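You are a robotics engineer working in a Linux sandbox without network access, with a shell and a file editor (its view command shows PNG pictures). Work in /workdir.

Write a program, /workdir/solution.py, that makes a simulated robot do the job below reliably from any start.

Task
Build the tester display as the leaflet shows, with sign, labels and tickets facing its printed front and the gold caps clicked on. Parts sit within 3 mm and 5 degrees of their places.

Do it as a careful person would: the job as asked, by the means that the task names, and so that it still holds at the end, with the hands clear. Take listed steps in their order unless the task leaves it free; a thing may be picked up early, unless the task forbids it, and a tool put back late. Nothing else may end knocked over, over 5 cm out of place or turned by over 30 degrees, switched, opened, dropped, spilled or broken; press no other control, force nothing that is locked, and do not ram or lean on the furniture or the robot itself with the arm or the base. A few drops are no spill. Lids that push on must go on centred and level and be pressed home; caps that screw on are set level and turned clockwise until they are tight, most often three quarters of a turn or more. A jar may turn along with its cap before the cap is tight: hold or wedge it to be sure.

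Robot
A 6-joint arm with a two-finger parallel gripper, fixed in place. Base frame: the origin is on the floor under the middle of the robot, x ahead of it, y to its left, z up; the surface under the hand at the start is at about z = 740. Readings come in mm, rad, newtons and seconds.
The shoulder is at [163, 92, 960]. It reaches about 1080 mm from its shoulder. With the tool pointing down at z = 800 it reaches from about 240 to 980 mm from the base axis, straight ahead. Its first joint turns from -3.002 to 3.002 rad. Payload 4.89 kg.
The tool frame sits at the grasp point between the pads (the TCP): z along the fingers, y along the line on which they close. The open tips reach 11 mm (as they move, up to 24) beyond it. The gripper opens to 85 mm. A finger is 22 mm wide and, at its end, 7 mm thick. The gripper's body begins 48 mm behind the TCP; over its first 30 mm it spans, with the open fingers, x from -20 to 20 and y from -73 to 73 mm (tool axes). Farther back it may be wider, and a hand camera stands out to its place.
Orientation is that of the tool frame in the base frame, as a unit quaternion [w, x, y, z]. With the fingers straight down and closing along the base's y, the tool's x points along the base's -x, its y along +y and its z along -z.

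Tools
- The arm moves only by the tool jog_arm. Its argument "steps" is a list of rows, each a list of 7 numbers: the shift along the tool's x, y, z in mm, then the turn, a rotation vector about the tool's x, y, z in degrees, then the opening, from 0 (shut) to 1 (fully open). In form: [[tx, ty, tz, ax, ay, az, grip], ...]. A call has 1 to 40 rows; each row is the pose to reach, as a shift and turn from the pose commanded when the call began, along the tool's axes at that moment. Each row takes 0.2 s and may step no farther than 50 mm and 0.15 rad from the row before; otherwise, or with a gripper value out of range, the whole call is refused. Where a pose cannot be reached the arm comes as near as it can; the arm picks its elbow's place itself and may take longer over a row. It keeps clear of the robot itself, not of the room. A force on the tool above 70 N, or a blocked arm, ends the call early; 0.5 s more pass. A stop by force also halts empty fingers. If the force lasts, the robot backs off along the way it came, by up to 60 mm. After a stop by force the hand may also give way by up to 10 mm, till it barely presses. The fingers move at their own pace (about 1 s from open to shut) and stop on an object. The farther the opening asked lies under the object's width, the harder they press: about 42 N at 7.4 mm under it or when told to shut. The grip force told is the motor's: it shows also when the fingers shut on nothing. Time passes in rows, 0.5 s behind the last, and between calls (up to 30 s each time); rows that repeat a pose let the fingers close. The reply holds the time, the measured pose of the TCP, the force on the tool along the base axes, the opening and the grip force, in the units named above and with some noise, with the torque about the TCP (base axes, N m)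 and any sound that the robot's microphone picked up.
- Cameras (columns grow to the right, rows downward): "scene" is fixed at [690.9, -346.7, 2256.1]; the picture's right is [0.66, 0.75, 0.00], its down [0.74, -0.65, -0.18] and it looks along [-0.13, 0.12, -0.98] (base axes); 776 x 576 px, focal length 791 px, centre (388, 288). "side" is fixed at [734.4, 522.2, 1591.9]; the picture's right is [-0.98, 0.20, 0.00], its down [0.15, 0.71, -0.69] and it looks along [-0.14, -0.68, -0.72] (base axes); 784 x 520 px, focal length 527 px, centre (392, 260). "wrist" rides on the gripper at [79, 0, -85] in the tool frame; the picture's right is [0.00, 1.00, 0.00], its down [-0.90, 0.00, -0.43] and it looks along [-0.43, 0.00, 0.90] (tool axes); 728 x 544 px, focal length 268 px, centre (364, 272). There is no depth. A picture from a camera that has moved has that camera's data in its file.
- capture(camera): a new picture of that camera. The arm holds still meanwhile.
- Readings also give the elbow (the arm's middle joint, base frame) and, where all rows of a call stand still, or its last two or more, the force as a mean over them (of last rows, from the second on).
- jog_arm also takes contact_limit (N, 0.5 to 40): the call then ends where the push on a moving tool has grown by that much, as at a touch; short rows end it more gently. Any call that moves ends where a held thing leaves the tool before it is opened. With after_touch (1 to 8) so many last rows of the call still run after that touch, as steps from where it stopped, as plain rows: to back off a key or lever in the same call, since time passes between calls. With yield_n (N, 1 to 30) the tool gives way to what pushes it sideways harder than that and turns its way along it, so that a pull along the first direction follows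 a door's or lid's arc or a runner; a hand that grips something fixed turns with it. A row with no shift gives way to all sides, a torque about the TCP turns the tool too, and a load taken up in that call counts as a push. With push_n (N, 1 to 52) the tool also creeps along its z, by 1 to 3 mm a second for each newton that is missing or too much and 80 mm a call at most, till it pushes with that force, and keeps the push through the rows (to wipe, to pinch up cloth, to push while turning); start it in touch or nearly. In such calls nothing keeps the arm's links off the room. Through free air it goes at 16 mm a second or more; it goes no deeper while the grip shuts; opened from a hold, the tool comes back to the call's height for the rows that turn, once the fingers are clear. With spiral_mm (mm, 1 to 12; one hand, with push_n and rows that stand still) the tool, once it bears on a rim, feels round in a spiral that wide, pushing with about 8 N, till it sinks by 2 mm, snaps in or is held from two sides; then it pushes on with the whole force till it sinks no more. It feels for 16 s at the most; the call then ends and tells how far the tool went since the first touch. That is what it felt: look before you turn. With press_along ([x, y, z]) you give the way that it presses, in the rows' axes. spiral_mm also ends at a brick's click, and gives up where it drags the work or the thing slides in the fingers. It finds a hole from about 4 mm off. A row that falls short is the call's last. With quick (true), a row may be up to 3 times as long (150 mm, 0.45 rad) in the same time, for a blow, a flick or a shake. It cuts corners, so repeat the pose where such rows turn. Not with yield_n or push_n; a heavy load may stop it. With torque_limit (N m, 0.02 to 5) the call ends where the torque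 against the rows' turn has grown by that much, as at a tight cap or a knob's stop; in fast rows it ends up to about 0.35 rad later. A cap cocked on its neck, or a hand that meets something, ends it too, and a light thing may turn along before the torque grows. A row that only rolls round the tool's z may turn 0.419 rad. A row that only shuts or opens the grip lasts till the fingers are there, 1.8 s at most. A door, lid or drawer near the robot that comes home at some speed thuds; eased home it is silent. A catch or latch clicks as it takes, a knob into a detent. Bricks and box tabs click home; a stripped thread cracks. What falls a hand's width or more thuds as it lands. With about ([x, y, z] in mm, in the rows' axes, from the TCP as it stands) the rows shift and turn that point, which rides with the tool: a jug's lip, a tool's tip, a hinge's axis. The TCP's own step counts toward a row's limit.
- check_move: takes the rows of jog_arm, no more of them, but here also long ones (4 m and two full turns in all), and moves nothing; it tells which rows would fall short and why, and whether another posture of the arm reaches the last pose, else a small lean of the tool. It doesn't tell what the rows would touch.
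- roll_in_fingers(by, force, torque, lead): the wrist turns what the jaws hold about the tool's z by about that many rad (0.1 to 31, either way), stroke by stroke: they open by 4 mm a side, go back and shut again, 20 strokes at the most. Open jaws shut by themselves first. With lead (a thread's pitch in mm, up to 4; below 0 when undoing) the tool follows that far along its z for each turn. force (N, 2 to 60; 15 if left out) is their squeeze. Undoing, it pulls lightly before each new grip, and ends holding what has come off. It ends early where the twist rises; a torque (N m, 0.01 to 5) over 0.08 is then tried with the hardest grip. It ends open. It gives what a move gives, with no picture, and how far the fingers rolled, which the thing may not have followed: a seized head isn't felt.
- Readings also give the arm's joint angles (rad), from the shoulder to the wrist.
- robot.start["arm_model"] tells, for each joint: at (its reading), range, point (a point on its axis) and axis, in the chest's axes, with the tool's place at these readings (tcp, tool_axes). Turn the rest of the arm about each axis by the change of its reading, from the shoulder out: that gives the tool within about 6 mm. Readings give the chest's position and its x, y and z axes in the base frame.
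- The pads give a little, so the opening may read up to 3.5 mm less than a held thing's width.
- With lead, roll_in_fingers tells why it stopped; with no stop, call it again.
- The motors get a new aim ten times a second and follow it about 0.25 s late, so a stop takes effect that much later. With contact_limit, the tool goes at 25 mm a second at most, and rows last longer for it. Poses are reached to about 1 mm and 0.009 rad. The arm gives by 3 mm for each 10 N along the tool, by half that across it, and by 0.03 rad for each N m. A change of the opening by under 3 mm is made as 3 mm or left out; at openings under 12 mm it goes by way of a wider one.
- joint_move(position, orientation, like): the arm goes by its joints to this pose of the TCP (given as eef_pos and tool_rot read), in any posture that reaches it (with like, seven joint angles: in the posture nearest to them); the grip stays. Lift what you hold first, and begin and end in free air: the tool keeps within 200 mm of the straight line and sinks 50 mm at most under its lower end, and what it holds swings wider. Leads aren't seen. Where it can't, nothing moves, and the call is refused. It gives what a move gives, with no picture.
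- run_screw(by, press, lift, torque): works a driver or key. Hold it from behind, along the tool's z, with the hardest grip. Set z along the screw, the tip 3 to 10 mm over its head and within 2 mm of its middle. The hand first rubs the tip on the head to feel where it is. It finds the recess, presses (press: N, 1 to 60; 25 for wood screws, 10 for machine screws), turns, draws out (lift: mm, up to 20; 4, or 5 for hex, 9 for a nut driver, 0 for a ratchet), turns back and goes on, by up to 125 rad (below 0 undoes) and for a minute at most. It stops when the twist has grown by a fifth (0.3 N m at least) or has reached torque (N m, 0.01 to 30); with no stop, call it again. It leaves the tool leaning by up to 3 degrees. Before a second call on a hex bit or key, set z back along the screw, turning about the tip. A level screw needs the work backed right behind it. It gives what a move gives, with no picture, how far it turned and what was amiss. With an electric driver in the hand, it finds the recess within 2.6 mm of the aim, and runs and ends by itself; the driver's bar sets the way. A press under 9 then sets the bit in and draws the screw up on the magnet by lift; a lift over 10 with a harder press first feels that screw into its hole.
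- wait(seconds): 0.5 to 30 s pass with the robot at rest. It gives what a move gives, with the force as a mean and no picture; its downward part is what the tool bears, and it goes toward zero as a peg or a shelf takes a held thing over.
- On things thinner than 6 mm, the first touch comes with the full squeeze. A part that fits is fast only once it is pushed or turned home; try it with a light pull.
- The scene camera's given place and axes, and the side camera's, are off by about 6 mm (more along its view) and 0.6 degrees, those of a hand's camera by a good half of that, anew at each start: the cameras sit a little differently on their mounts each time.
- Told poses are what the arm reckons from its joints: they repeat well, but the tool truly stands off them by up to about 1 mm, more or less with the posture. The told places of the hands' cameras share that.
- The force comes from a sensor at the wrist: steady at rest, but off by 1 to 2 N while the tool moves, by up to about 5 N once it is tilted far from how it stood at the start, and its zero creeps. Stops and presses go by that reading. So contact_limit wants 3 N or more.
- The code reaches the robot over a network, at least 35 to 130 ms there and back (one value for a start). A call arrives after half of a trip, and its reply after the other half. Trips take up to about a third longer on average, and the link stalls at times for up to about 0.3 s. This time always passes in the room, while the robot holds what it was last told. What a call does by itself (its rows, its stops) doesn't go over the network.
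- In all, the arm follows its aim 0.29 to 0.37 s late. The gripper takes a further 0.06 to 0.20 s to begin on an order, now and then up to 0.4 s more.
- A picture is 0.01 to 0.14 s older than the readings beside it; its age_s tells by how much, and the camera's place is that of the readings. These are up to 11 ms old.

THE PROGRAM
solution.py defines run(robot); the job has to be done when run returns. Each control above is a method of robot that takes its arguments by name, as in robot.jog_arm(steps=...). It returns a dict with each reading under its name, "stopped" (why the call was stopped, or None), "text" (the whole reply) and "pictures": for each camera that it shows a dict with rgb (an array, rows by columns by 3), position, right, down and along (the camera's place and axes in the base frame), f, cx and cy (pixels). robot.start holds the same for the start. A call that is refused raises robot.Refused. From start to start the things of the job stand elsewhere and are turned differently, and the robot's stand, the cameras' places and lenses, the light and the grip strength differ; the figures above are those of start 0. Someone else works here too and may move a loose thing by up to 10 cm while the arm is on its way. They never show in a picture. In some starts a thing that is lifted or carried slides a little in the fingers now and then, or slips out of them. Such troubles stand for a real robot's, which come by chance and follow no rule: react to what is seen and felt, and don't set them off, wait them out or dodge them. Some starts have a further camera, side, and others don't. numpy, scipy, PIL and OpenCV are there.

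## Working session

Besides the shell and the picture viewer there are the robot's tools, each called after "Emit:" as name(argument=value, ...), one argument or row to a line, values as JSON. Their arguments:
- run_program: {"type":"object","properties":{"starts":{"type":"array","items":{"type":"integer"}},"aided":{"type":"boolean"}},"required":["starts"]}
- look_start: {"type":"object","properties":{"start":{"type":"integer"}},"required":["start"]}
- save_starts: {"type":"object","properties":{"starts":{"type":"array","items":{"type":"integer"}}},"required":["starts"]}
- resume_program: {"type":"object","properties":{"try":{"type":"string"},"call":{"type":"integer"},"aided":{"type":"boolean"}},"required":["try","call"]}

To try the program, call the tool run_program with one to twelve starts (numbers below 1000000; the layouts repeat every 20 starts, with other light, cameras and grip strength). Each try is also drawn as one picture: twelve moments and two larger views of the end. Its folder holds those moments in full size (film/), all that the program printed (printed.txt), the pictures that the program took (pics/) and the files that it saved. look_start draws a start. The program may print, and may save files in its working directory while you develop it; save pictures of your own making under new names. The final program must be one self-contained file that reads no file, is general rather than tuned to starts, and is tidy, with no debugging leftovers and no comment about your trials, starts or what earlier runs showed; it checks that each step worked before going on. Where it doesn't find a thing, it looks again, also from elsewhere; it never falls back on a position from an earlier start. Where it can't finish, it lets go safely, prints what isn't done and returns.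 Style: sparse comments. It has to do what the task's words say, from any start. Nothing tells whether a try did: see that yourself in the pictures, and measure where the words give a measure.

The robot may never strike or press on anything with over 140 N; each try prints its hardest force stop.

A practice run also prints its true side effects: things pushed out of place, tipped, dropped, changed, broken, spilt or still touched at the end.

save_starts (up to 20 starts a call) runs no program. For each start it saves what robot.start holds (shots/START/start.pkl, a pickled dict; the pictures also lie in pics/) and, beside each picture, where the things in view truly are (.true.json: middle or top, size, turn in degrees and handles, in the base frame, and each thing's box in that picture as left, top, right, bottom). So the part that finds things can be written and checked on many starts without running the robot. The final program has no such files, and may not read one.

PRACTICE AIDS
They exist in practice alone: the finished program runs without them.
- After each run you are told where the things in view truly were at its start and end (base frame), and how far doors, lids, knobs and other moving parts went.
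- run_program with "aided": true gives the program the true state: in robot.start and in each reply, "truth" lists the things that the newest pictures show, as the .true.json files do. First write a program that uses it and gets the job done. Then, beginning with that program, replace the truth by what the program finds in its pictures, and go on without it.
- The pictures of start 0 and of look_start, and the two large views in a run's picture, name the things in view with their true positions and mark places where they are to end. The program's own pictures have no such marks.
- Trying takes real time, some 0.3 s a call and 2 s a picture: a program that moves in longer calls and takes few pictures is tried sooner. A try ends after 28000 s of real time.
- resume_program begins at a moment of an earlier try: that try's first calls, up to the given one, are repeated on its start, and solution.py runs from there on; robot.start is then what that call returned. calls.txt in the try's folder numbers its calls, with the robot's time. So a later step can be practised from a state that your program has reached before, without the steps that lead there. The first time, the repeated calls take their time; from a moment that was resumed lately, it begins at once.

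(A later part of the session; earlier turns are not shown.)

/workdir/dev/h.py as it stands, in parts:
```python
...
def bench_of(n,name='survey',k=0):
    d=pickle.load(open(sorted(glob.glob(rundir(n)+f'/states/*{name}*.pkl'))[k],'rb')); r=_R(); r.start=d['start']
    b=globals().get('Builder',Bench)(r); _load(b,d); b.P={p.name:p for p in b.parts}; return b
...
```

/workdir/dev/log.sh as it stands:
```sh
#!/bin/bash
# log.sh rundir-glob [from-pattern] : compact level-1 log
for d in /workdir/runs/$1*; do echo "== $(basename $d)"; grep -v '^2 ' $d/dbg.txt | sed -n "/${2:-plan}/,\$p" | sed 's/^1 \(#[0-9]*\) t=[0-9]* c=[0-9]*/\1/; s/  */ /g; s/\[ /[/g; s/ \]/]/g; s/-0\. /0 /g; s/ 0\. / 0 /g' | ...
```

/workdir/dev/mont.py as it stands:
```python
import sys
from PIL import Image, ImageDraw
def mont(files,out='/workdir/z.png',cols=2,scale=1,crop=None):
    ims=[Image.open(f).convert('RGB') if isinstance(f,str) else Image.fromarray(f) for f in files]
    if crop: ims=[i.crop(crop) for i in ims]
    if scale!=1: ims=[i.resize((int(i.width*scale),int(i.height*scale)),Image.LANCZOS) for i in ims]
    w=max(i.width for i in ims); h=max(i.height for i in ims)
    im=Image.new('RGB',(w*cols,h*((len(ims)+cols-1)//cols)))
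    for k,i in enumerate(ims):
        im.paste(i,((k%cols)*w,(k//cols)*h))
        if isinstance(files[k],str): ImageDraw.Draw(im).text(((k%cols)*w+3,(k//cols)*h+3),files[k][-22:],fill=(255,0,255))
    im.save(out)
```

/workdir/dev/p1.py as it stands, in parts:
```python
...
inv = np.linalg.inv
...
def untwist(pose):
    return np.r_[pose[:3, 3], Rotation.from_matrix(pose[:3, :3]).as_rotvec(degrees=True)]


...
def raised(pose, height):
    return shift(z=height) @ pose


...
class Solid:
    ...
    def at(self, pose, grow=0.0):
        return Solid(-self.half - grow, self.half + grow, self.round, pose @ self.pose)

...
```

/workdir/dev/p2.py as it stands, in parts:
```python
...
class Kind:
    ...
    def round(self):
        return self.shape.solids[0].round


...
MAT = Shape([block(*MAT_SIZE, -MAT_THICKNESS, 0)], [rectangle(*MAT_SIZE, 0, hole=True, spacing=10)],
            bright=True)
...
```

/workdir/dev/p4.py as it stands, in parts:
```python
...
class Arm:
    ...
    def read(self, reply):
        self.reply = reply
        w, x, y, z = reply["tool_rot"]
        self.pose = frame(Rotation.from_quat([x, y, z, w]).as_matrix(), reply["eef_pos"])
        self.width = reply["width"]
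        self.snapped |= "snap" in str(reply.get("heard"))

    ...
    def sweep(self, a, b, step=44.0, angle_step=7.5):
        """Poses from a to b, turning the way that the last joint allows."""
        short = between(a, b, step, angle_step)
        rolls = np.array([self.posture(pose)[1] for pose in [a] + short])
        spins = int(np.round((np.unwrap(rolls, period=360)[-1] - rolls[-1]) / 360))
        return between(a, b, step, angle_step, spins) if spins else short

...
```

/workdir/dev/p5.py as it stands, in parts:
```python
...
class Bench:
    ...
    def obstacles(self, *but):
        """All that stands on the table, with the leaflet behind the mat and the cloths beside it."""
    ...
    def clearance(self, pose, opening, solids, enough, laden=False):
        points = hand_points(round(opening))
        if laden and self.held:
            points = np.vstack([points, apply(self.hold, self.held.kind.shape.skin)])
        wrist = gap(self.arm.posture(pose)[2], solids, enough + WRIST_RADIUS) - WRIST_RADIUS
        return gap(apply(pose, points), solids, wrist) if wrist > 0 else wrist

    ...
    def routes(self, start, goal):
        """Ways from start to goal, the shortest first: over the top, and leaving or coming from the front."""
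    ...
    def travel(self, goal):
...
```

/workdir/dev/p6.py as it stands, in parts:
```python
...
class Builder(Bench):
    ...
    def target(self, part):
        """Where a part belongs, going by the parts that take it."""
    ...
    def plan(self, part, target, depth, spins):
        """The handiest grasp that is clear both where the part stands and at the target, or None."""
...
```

```bash
cd /workdir; cat > /tmp/a.py <<'E'
exec(open('dev/h.py').read())
LEVEL=2
for s in (14,16,17):
    b=bench_of(f'17/{s}','before_left_post'); p=b.P['left post']; arm=b.arm
    g=b.plan(p,b.target(p),p.depth,p.kind.spins)
    tool=p.pose@g.tool
    b.held,b.hold=p,inv(g.tool); arm.aim=raised(tool,36); arm.width=g.width
    goal=raised(b.target(p)@inv(b.hold),p.depth+18)
    arm.follow=lambda poses: print('ok',len(poses))
    try: b.travel(goal)
    except Trouble as t: print(t)
    solids=b.obstacles()+[MAT.solids[0].at(b.mat)]
    for k,route in enumerate(b.routes(arm.aim,goal)):
        if k in (2,3,4,8,12):
            poses=[pose for a,c in zip([arm.aim]+route,route) if not np.allclose(a,c,atol=1e-3) for pose in arm.sweep(a,c)]
            print('  ',k,[  int(b.clearance(q,20,solids,20,True)) for q in poses])
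    print([ (q.name,untwist(inv(b.mat)@q.pose).round()[:3]) for q in b.parts[:5]])
E
python3 /tmp/a.py
```

```text
plan left post [90 20 0 0] 2.50
no free way for the hand
   2 [20, 20, 20, 20, 1, 14, 20, 20, 20, 19, 20, 20, 20, 20, 20, 17]
   3 [20, 20, 17, -3, 7, 20, 20, 20, 20, 17, 17, 17, 17, 17]
   4 [17, 6, 6, 9, 17, 9, -7, 12, 20, 20, 20, 20, 17, 17, 17, 17]
   8 [17, 6, 6, 9, 16, 8, 0, 20, 20, 20, 20, 18, 17, 17, 17, 17, 17]
   12 [17, 6, 6, 7, 9, 16, 12, 0, 20, 20, 20, 20, 20, 20, 20, 20, 20, 17, 17, 17]
[('left post', array([-402.,    4.,    4.])), ('right post', array([-342.,    4.,    4.])), ('sign', array([-307.,  125.,    4.])), ('left cap', array([-236.,  -20.,    0.])), ('right cap', array([-247.,  -95.,    0.]))]
plan left post [0 0 0 0] 0.98
no free way for the hand
   2 [20, 20, 20, 20, 1, 14, 20, 20, 20, 19, 20, 20, 20, 20, 20, 18]
   3 [20, 20, 12, -3, 7, 20, 20, 20, 20, 17, 17, 18, 18, 18]
   4 [18, 6, 6, 9, 17, 9, -7, 8, 20, 20, 20, 20, 17, 17, 17, 18]
   8 [18, 6, 6, 9, 16, 12, -1, 20, 20, 20, 20, 18, 17, 17, 18, 18, 18]
   12 [18, 6, 6, 7, 9, 17, 12, -1, 20, 20, 20, 20, 20, 20, 20, 20, 20, 18, 18, 18]
[('left post', array([-401.,    5.,    4.])), ('right post', array([-341.,    5.,    4.])), ('sign', array([-306.,  125.,    4.])), ('left cap', array([-236.,  -20.,    0.])), ('right cap', array([-243., -111.,    0.]))]
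plan left post [0 0 0 0] 0.00
no free way for the hand
   2 [20, 20, 20, 20, 1, 14, 20, 20, 20, 19, 20, 20, 20, 20, 20, 17]
   3 [20, 20, 12, -3, 7, 20, 20, 20, 20, 17, 17, 17, 17, 17]
   4 [18, 6, 6, 9, 17, 9, -7, 9, 20, 20, 20, 20, 17, 17, 17, 17]
   8 [18, 6, 6, 8, 16, 12, 0, 20, 20, 20, 20, 18, 17, 17, 17, 17, 17]
   12 [18, 6, 6, 7, 9, 16, 12, 0, 20, 20, 20, 20, 20, 20, 20, 20, 20, 17, 17, 17]
[('left post', array([-401.,    4.,    4.])), ('right post', array([-341.,    5.,    4.])), ('sign', array([-306.,  125.,    4.])), ('left cap', array([-236.,  -20.,    0.])), ('right cap', array([-239.,  -84.,    0.]))]
```

```bash
cd /workdir; dev/log.sh 017_start18 "plan sign" | head -90
```

```text
== 017_start18
#67 plan sign [90 35 15 0] 11.01
#73 hover [0.57 0.54 0.47 0 0 0.12] 0.78 [0.80 0.74]
#82 gripped 3.20 [-1.80 0.60 -0.30] [0.57 0.16 -0.21 0.03 -0.16 -0.12]
#85 in hand [-0.16 0.17 -0.72 -0.01 -0.03 0.08] 0.97 wide [-2.24 -0.15 -4.89 0.05 -2.79 0.28] 0.74 2.90
#85 base [-0.31 0.23 0.12 0 0 0.02] 0.99
#85 host left post [0.17 -0.18 -1.1 -0.18 -0.4 -0.26] 0.96
#85 host right post [0.08 0.22 -0.18 0.03 0.14 -0.04] 0.00
#89 sign entry False 62.13 [-1.50 0.30 -0.80] -0.03
#90 sign entry False 62.02 [-1.70 -0.30 -0.60] 0.04
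#91 sign entry False 51.30 [-1.60 0.30 -1.30] 0.03
#92 sign entry False 46.10 [-1.50 0.20 -0.70] -0.01
#93 sign down True -0.54 [-1.70 0.10 0.10] 0.10
#96 SEEN sign [0.12 -0.23 -0.31 -0.23 0.14 -0.01] 1.00
#97 plan left cap [70 20 0 0] 4.23
#100 hover [-5.3 -0.04 0 0. 0 0.] 0.10 [0.08]
#100 TROUBLE the left cap isn't where it was 38.70
#117 plate 0.84 [-5.97 -105.58 -0.2 0 0 1.48] 1.00
#117 plate 0.83 [-5.97 -105.58 -0.2 0 0 1.48] 1.00
#117 plate 0.83 [-5.97 -105.58 -0.2 0 0 -178.52] 1.00
#117 plate 0.82 [-5.97 -105.58 -0.2 0 0 -178.52] 1.00
#117 located shelf [-5.97 -105.58 -0.2 0 0 1.48] 1.00
#117 located pink tester [329.29 119.35 0.33 0 0 7.] 0.94
#117 located teal tester [199.24 119.39 0.24 0 0 -13.] 0.95
#117 located orange tester [394.43 119.44 0.11 0 0. 17.] 0.93
#117 located purple tester [264.24 119.38 0.23 0 0 -8.] 0.95
#117 located left support [-401.1 -90.44 4.43 0 0 0.15] 0.93
#117 located right support [-341.15 -90.42 4.44 0 0 0.1] 0.90
#117 located green pot [374.03 -83.81 0.05 0 0 68.34] 0.83
#117 located blue pot [202.08 49.36 0.02 0 0 118.] 0.85
#117 located brown pot [358.21 53.3 -0.04 0 0 21.78] 0.85
#117 located left cap [-172.72 13.1 -0.03 0 0 0.] 0.97
#117 located right cap [-251.25 -111.33 0.02 0 0 0.] 0.95
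#117 located green ticket [299.03 -126.07 4.28 0 0 -0.56] 0.93
#117 located blue ticket [374.17 -125.83 3.95 0 0 0.48] 0.87
#117 located brown ticket [224.31 -125.77 4.03 0 0. 0.2] 0.91
#117 located steel cup [261.29 -72.63 0.06 0 0. 0.] 0.75
#118 plan left cap [90 20 0 -20] 4.33
#121 hover [-0.36 0.46 -0.25 0 0. 0.] 0.98 [0.98]
#125 gripped 24.80 [-1.00 -0.20 -0.20] [0.04 -0.45 0.05 -0.16 0.23 0.02]
#128 in hand [-0.66 0.15 -0.08 -0.01 -0.03 -0.] 0.81 wide [-1.31 0.13 0.81 -0.01 0.73 -0.] 0.82 24.80
#128 base [0.09 -0.06 -0.27 0 0 -0.02] 1.00
#128 host left post [-0.05 -0.14 -0.09 -0.05 0.12 -0.21] 0.88
#133 descent [0.00 0.00] True 0.53 [-0.70 0.20 0.40] None
#134 click None [-1.20 0.20 20.90]
#138 TROUBLE a move stopped (stopped in row 1: the held thing left the tool; the commanded pose is now the measured one) 0.00
#155 plate 0.84 [-5.85 -105.66 0.03 0 0 1.47] 1.00
#155 plate 0.83 [-5.85 -105.66 0.03 0 0 1.47] 1.00
#155 plate 0.83 [-5.85 -105.66 0.03 0 0 -178.53] 1.00
#155 plate 0.82 [-5.85 -105.66 0.03 0 0 -178.53] 1.00
#155 located shelf [-5.85 -105.66 0.03 0 0 1.47] 1.00
#155 located pink tester [329.23 118.98 0.57 0 0 7.] 0.96
#155 located teal tester [199.3 119.07 0.46 0 0 -13.] 0.96
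#155 located orange tester [394.37 119.12 0.33 0 0 17.] 0.95
#155 located purple tester [264.31 119.08 0.49 0 0 -8.] 0.95
#155 located left support [-400.88 -90.34 4.19 0 0 0.16] 0.94
#155 located right support [-340.84 -90.37 4.26 0 0 0.03] 0.89
#155 located green pot [373.94 -83.69 0.11 0 0. -100.5] 0.84
#155 located blue pot [202.16 49.09 0.28 0 0 117.69] 0.87
#155 located brown pot [358.17 53.05 0.24 0 0 19.65] 0.85
#155 located left cap [-250.85 -111.38 0.05 0 0 0.] 0.94
#155 located right cap [474.5 -124.06 0.13 0 0 0.] 0.54
#155 located green ticket [299.11 -125.59 4.2 0 0. 0.28] 0.93
#155 located blue ticket [373.93 -125.81 4.31 0 0 0.17] 0.94
#155 located brown ticket [224.16 -125.69 4.21 0 0. 0.22] 0.91
#155 located steel cup [261.17 -72.78 0.43 0 0 0.] 0.74
#156 plan left cap [70 20 0 0] 4.23
#159 hover [-0.3 0.61 -0.34 0 0 0.] 0.97 [0.98]
#166 gripped 24.80 [-0.80 0.30 -0.10] [0.24 0.39 0.19 -0.01 -0.08 0.12]
#169 in hand [-0.1 0.13 0.29 -0.01 -0.01 -0.] 0.84 wide [-0.76 0.13 1.4 -0.02 -0.04 -0.] 0.84 24.80
#169 base [-0.32 0.02 0.15 0 0 0.04] 1.00
#169 host left post [-0.05 -0.12 -0.01 0.37 1.73 -0.62] 0.55
#173 descent [0.00 0.00] True 20.69 [-1.30 0.30 0.20] snap
#177 descent [0.80 0.00] True 16.66 [-1.50 0.00 0.70] None
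#180 descent [0.40 0.69] True 16.54 [-1.50 0.50 2.60] None
#183 descent [-0.40 0.69] True 16.54 [-1.00 -0.30 2.90] None
#188 descent [-0.80 0.00] True 16.55 [-1.10 -0.20 2.80] None
#191 descent [-0.40 -0.69] True 16.55 [-1.60 0.10 2.40] None
#194 descent [0.40 -0.69] True 16.52 [-1.00 0.30 2.80] None
#197 in hand [-0.06 0.1 0.06 -0.01 0 -0.] 0.53 wide [-2.82 -0.01 -2.88 0 -1.11 -0.] 0.82 24.30
#197 SLID
#197 base [0.1 0.04 -0.05 0 0 -0.03] 1.00
#197 host left post [-0.04 -0.09 -0.02 -0.23 -0.55 -0.48] 0.56
#199 in hand [0 0.01 -0.02 0 -0.01 -0.] 0.82 wide [0.04 0 -0.04 0 -0.55 -0.] 0.82 24.30
#199 base [0.04 -0.03 0.13 0 0 0.01] 1.00
#199 host left post [-0.07 -0.15 -0.03 -0.32 -0.74 -0.68] 0.49
#202 descent [0.00 0.00] True 20.35 [-1.10 0.00 0.80] None
#206 descent [0.80 0.00] True 18.74 [-1.20 0.40 -0.60] None
#210 descent [0.40 0.69] True 18.05 [-1.40 0.40 2.20] None
#213 descent [-0.40 0.69] True 18.14 [-1.50 -0.10 1.70] None
```

```bash
cd /workdir; dev/log.sh 017_start28 "plan teal" | head -24; for s in 9 10 11 13 15 21 22 28; do echo $s; grep -h "SEEN" runs/017_start$s/dbg.txt | sed 's/.*SEEN//; s/  */ /g; s/\[ /[/' | python3 -c "
import sys,re
o=[]
for l in sys.stdin:
    n=l.split('[')[0].split(); v=[float(x) for x in re.findall(r'-?\d+\.\d*',l)]
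    o.append(''.join(w[:3] for w in n)+':%.1f,%.1f,%.1f|%.0f,%.0f,%.0f|%.2f'%tuple(v))
print(' '.join(o))"; done
```

```text
== 017_start28
#220 plan teal tester [0 10 0 0] 2.15
#223 hover [-0.13 0.26 -0.34 0 0. 0.] 0.75 [0.74]
#223 facing 6.00
#233 gripped 30.00 [1.40 -0.30 1.10] [-0.23 -0.44 0.18 -0.03 -0.16 -0.12]
#236 in hand [-0.41 0.38 -0.13 -0.03 0.16 0.01] 0.72 wide [-0.88 0.36 0.51 -0.03 0.58 0.01] 0.74 30.00
#236 in hand facing -11.00
#236 base [0.02 0.08 0.11 0 0 0.04] 0.99
#236 host shelf [-0.23 -0.22 -0.01 -0.09 -0.04 -0.37] 0.85
#241 descent [0.00 0.00] True 0.28 [1.10 0.00 0.20] None
#244 SEEN teal tester [-1.01 0.55 -0.53 -0.06 0 0.] 0.80
#245 plan orange tester [0 10 0 0] 2.10
#248 hover [-0.55 -0.16 0.05 0 0 -0.] 0.94 [0.94]
#248 facing -1.00
#255 gripped 30.00 [0.60 -0.20 -0.50] [-0.5 -0.19 -0.18 0.07 0.04 0.26]
#258 in hand [-0.33 0.42 -0.18 0.23 0.15 -0.04] 0.75 wide [-0.94 0.43 -0.08 0.26 1.02 -0.05] 0.77 30.00
#258 in hand facing 2.00
#258 base [-0.11 -0.04 -0.12 0 0. -0.02] 0.99
#258 host shelf [-0.26 -0.26 0.06 -0.11 -0.02 -0.35] 0.89
#260 descent [0.00 0.00] True 0.44 [1.20 -1.30 0.70] None
#263 SEEN orange tester [-0.47 0.19 -0.17 -0.09 0.04 -0.] 0.88
#264 plan purple tester [30 10 0 0] 1.90
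#267 hover [-0.29 -0.2 -0.02 0 0 0.] 0.86 [0.86]
#267 facing 5.00
9
lefpos:0.1,0.1,-0.8|-0,-0,0|0.93 rigpos:0.3,0.4,-0.0|0,-0,0|0.96 sig:0.3,-0.1,-0.3|0,0,0|0.97 lefcap:0.0,-0.1,-0.5|0,0,-0|0.96 rigcap:-0.4,-0.3,0.2|-0,-0,-0|0.95 lefsup:-0.2,0.0,0.2|1,-0,-0|0.94 rigsup:-0.0,0.2,0.6|0,-0,-1|0.98 she:-0.6,0.2,0.6|0,0,0|0.82 pintes:-1.3,0.1,0.3|-0,-0,4|0.93 teates:0.1,-0.1,0.2|0,0,-0|0.88 orates:-1.0,-0.3,0.5|-0,0,0|0.89 purtes:-1.1,-0.1,0.8|-0,0,2|0.90 grepot:-0.8,-0.5,0.2|0,0,-1|0.77 blupot:-0.5,-0.1,0.3|0,-0,-1|0.76 bropot:0.1,0.6,0.1|0,0,-1|0.71 stecup:-0.3,-0.2,1.3|0,-0,-0|0.84 gretic:-0.8,0.1,0.7|-0,-0,0|0.94 blutic:-0.1,0.1,0.6|-0,-0,-0|0.97 brotic:-0.6,0.2,0.1|-0,-0,-0|0.96
10
lefpos:0.1,0.1,-0.7|0,-0,-0|0.96 rigpos:0.0,-0.2,-0.5|0,-0,-0|1.00 sig:0.2,-1.4,-0.1|0,0,0|0.84 lefcap:0.1,-1.2,0.1|0,0,-0|0.93 rigcap:0.3,-0.3,-0.1|0,0,0|0.98 lefsup:0.1,0.1,0.6|0,0,-0|0.99 rigsup:0.5,0.1,0.9|0,-0,-0|0.99 she:0.1,-0.0,-0.1|-0,0,-0|0.82 pintes:0.2,0.5,0.7|-0,0,-0|0.94 teates:0.0,0.3,1.2|-0,0,0|0.86 orates:0.3,0.2,1.2|-0,0,1|0.88 purtes:-0.4,0.2,0.9|-0,0,1|0.89 grepot:0.1,-0.8,0.1|0,0,-0|0.83 blupot:-0.3,-0.0,0.4|0,-0,-1|0.81 bropot:-0.1,0.2,0.1|0,0,-0|0.73 stecup:1.9,0.5,1.1|0,0,0|0.54 gretic:-0.4,-0.3,0.6|0,-0,-0|0.97 blutic:-0.4,0.4,0.4|-0,-0,-0|0.99 brotic:-0.2,0.1,-0.0|-0,-0,0|0.97
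11
lefpos:-0.2,-0.0,-1.1|-0,0,0|0.91 rigpos:-0.3,0.2,-0.2|0,-0,-0|0.99 sig:-0.4,-0.7,0.1|0,-0,-0|0.94 lefcap:0.3,0.4,-0.2|-0,-0,0|0.97 rigcap:0.2,0.3,-0.1|-0,-0,0|0.98 lefsup:-0.2,-0.2,0.3|-0,0,-0|0.98 rigsup:-0.1,0.0,0.4|0,-0,0|0.98 she:-0.3,0.3,-0.2|0,-0,0|0.80 pintes:-0.2,0.9,0.5|0,0,-1|0.89 teates:-0.2,0.3,0.1|0,-0,-5|0.94 orates:-0.3,-0.0,0.8|-0,0,-0|0.91 purtes:-0.5,-0.4,0.9|-0,0,1|0.94 grepot:-0.1,-0.1,0.0|0,0,-0|0.81 blupot:0.0,-0.2,0.1|0,0,1|0.83 bropot:-0.1,-0.8,-0.1|0,0,-0|0.69 stecup:0.6,-0.6,0.7|0,0,0|0.83 gretic:0.0,-0.5,0.3|-0,0,-0|0.91 blutic:-0.1,-1.8,-0.0|0,0,-0|0.96 brotic:0.3,0.1,-0.4|-0,0,-0|0.97
13
lefpos:-0.5,0.1,-0.4|-0,0,0|0.95 rigpos:-0.1,-0.6,-0.4|-0,-0,-0|0.99 sig:0.2,0.2,0.2|0,0,0|0.96 lefcap:-0.2,0.1,0.5|0,-0,0|0.97 rigcap:0.1,0.7,0.3|-0,0,0|1.00 lefsup:-0.6,0.2,0.5|0,0,0|0.99 rigsup:0.2,0.2,0.8|0,-0,0|0.99 she:-0.1,0.8,-0.0|0,0,-0|0.80 pintes:-0.1,1.3,0.7|0,0,-1|0.95 teates:-0.4,1.0,0.9|0,0,3|0.93 orates:0.1,0.9,1.4|-0,0,-0|0.95 purtes:0.6,1.0,1.6|-0,0,1|0.98 grepot:0.5,0.4,-0.1|0,0,-0|0.89 blupot:-0.3,0.6,0.2|0,0,-1|0.88 bropot:0.7,0.3,-0.1|-0,0,2|0.91 stecup:0.1,0.4,1.1|0,0,0|0.83 gretic:-0.0,0.3,-1.1|0,0,0|0.85 blutic:0.4,1.8,1.2|-0,0,0|0.99 brotic:0.1,1.1,0.4|-0,0,-0|0.97
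15
lefpos:0.3,-0.0,-1.5|-0,0,0|0.92 rigpos:0.2,-0.1,-1.0|-0,-0,-0|1.00 sig:-0.5,-0.3,0.3|0,-0,0|0.94 lefcap:0.5,-0.3,-0.3|-0,-0,-0|0.96 rigcap:-0.2,0.1,0.3|-0,-0,-0|0.93 lefsup:-0.4,0.1,0.1|-0,0,0|1.00 rigsup:-0.6,0.3,0.8|0,0,0|1.00 she:0.1,0.2,-0.1|-0,0,-0|0.82 pintes:0.1,0.3,0.2|0,-0,1|0.94 teates:-0.2,0.2,0.5|-0,0,1|0.94 orates:0.0,-0.3,0.7|-0,0,-0|0.95 purtes:0.1,-0.5,1.1|-0,0,1|0.96 grepot:0.1,-0.4,0.3|0,0,2|0.75 blupot:0.3,-0.2,0.0|0,-0,-3|0.77 bropot:-0.0,0.2,-0.3|0,-0,-0|0.70 stecup:-0.0,-0.0,0.8|0,0,0|0.81 gretic:0.3,-0.4,0.1|0,0,0|0.94 blutic:-0.3,0.8,-1.6|-0,-0,0|0.79 brotic:0.0,-0.1,-0.1|-0,-0,-0|0.99
21
lefpos:0.3,-0.2,-1.2|-0,0,0|0.97 rigpos:-0.3,-0.4,-0.1|-0,0,0|1.00 sig:0.3,0.7,0.2|-0,0,0|0.92 lefcap:-0.0,0.1,-0.1|-0,0,0|0.96 rigcap:0.3,0.5,0.1|-0,-0,-0|0.98 lefsup:-0.6,-0.0,0.3|-0,0,0|1.00 rigsup:-0.2,-0.1,0.9|-0,0,0|0.99 she:0.2,0.3,-0.0|-0,-0,0|0.84 pintes:-0.0,-0.1,0.6|0,0,1|0.90 orates:-0.6,1.1,0.2|-0,-0,-1|0.89 purtes:-0.4,-0.2,0.8|-0,0,1|0.97 grepot:0.1,-0.6,0.1|0,0,-0|0.86 blupot:0.4,0.2,-0.1|-0,0,0|0.80 bropot:-0.1,0.8,-0.1|0,-0,-0|0.78 stecup:0.1,-0.6,1.6|0,0,0|0.80 gretic:0.3,-0.1,0.2|-0,0,-0|0.97 blutic:0.0,-0.2,0.2|-0,0,-0|0.97 brotic:-0.6,-0.6,0.4|0,-0,-0|0.96
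22
lefpos:0.2,0.4,-1.0|-0,-0,0|0.92 rigpos:-0.1,-0.3,-1.2|0,0,0|1.00 sig:0.6,0.4,0.2|0,0,0|0.98 lefcap:0.0,0.6,-0.3|0,0,0|0.93 rigcap:-0.4,0.9,-0.2|0,0,0|0.98 lefsup:-0.3,0.1,0.8|0,0,-0|0.99 rigsup:-0.1,-0.0,0.2|-0,0,0|1.00 she:-0.3,0.7,-0.3|-0,-0,-0|0.85 pintes:-1.0,1.3,-0.6|-0,-0,-1|0.95 teates:-0.4,1.0,0.3|-0,0,2|0.94 orates:-0.4,1.0,0.7|-0,0,1|0.93 purtes:0.4,0.9,0.8|-0,0,2|0.95 grepot:0.0,0.1,0.5|0,0,-1|0.67 blupot:-0.0,0.8,-0.1|0,0,-0|0.74 bropot:0.1,0.8,-0.2|0,-0,1|0.81 stecup:0.7,-0.3,0.7|0,0,-0|0.75 gretic:0.0,-0.2,0.2|-0,0,-0|0.97 blutic:0.0,-0.1,0.1|-0,-0,0|0.99 brotic:-0.0,-1.9,-0.6|0,-0,-0|0.96
28
lefpos:-0.3,0.2,-1.8|-0,0,-0|0.85 rigpos:-0.3,0.1,-0.8|-0,-0,0|0.96 sig:0.1,-1.4,0.1|-0,0,0|0.98 lefcap:-0.1,-0.2,-0.5|0,-0,-0|0.77 rigcap:-0.6,0.2,0.1|-0,-0,-0|0.97 lefsup:0.1,0.5,-0.6|-0,0,-0|0.93 rigsup:0.0,0.2,0.1|0,-0,0|0.98 she:-0.2,-0.0,0.4|-0,-0,-0|0.84 pintes:-0.3,1.0,-0.5|-0,0,0|0.91 teates:-1.0,0.6,-0.5|-0,0,0|0.80 orates:-0.5,0.2,-0.2|-0,0,-0|0.88 purtes:-0.8,-0.6,0.5|-0,0,1|0.94 grepot:-0.0,0.2,0.5|0,0,-0|0.63 blupot:-0.1,0.7,-0.6|0,-0,1|0.70 bropot:-0.7,0.2,-0.4|0,-0,-0|0.72 stecup:-0.0,-0.8,0.6|0,0,-0|0.66 gretic:-0.2,0.1,-0.4|-0,0,-0|0.94 blutic:-0.3,1.9,0.2|-0,0,-0|0.97 brotic:-0.4,1.3,-0.5|-0,0,-0|0.96
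```

```bash
cd /workdir; grep -E '^. #(13[3-9]) ' runs/017_start18/dbg.txt | cut -c1-230; grep -E '^#(13[4-8]) ' -A3 runs/017_start18/texts.txt | cut -c1-330 | head -40
```

```text
2 #133 t=280 c=67   jog 4 {'contact_limit': 4} [-0.01 -0.01  0.    0.01  0.07 -0.2 ] [-0.70 0.20 0.40] 24.80 32.60 stopped in row 4: the force on the tool changed by as much as was asked; the commanded pos 
1 #133 t=280 c=67 descent [0.00 0.00] True 0.53 [-0.70 0.20 0.40] None
2 #134 t=282 c=67   jog 7 {'contact_limit': 24} [ -3.86  -0.8  -12.54   0.59  -0.62  -0.44] [-1.20 0.20 20.90] 24.80 32.40 None 
1 #134 t=282 c=67 click None [-1.20 0.20 20.90]
2 #135 t=284 c=67   jog 1 {} [ -3.92  -0.36 -13.37   0.48  -0.64  -0.42] [-1.40 0.60 -0.40] 37.60 0.10 None 
2 #136 t=286 c=67   jog 6 {} [ 0.51  0.69 -0.19 -0.08 -0.19 -0.32] [-0.90 0.30 -0.90] 37.60 0.00 None 
2 #137 t=288 c=67   jog 1 {} [ 0.35  0.52 -0.23 -0.03 -0.25 -0.25] [-1.10 0.20 -0.30] 0.00 29.70 None 
2 #138 t=288 c=67   jog 1 {} [ 0. -0. -0.  0.  0.  0.] [-1.00 -0.30 -1.30] 0.00 28.60 stopped in row 1: the held thing left the tool; the commanded pose is now the measured one 
1 #138 t=288 c=67 TROUBLE a move stopped (stopped in row 1: the held thing left the tool; the commanded pose is now the measured one) 0.00
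#134 time: 282.2
eef_pos: [842.5, -401.0, 995.1]
tool_rot: [0.177, -0.216, 0.96, 0.033]
force: [-1.2, 0.2, 20.9]
--
#135 time: 284.2
eef_pos: [842.1, -400.7, 995.9]
tool_rot: [0.177, -0.216, 0.96, 0.034]
force: [-1.4, 0.6, -0.4]
--
#136 time: 286.1
eef_pos: [842.0, -399.6, 1013.9]
tool_rot: [0.172, -0.216, 0.96, 0.038]
force: [-0.9, 0.3, -0.9]
--
#137 time: 287.7
eef_pos: [842.0, -399.6, 1014.0]
tool_rot: [0.173, -0.216, 0.96, 0.038]
force: [-1.1, 0.2, -0.3]
--
#138 time: 288.5
eef_pos: [848.4, -397.4, 1021.6]
tool_rot: [0.172, -0.215, 0.961, 0.038]
force: [-1.0, -0.3, -1.3]
```

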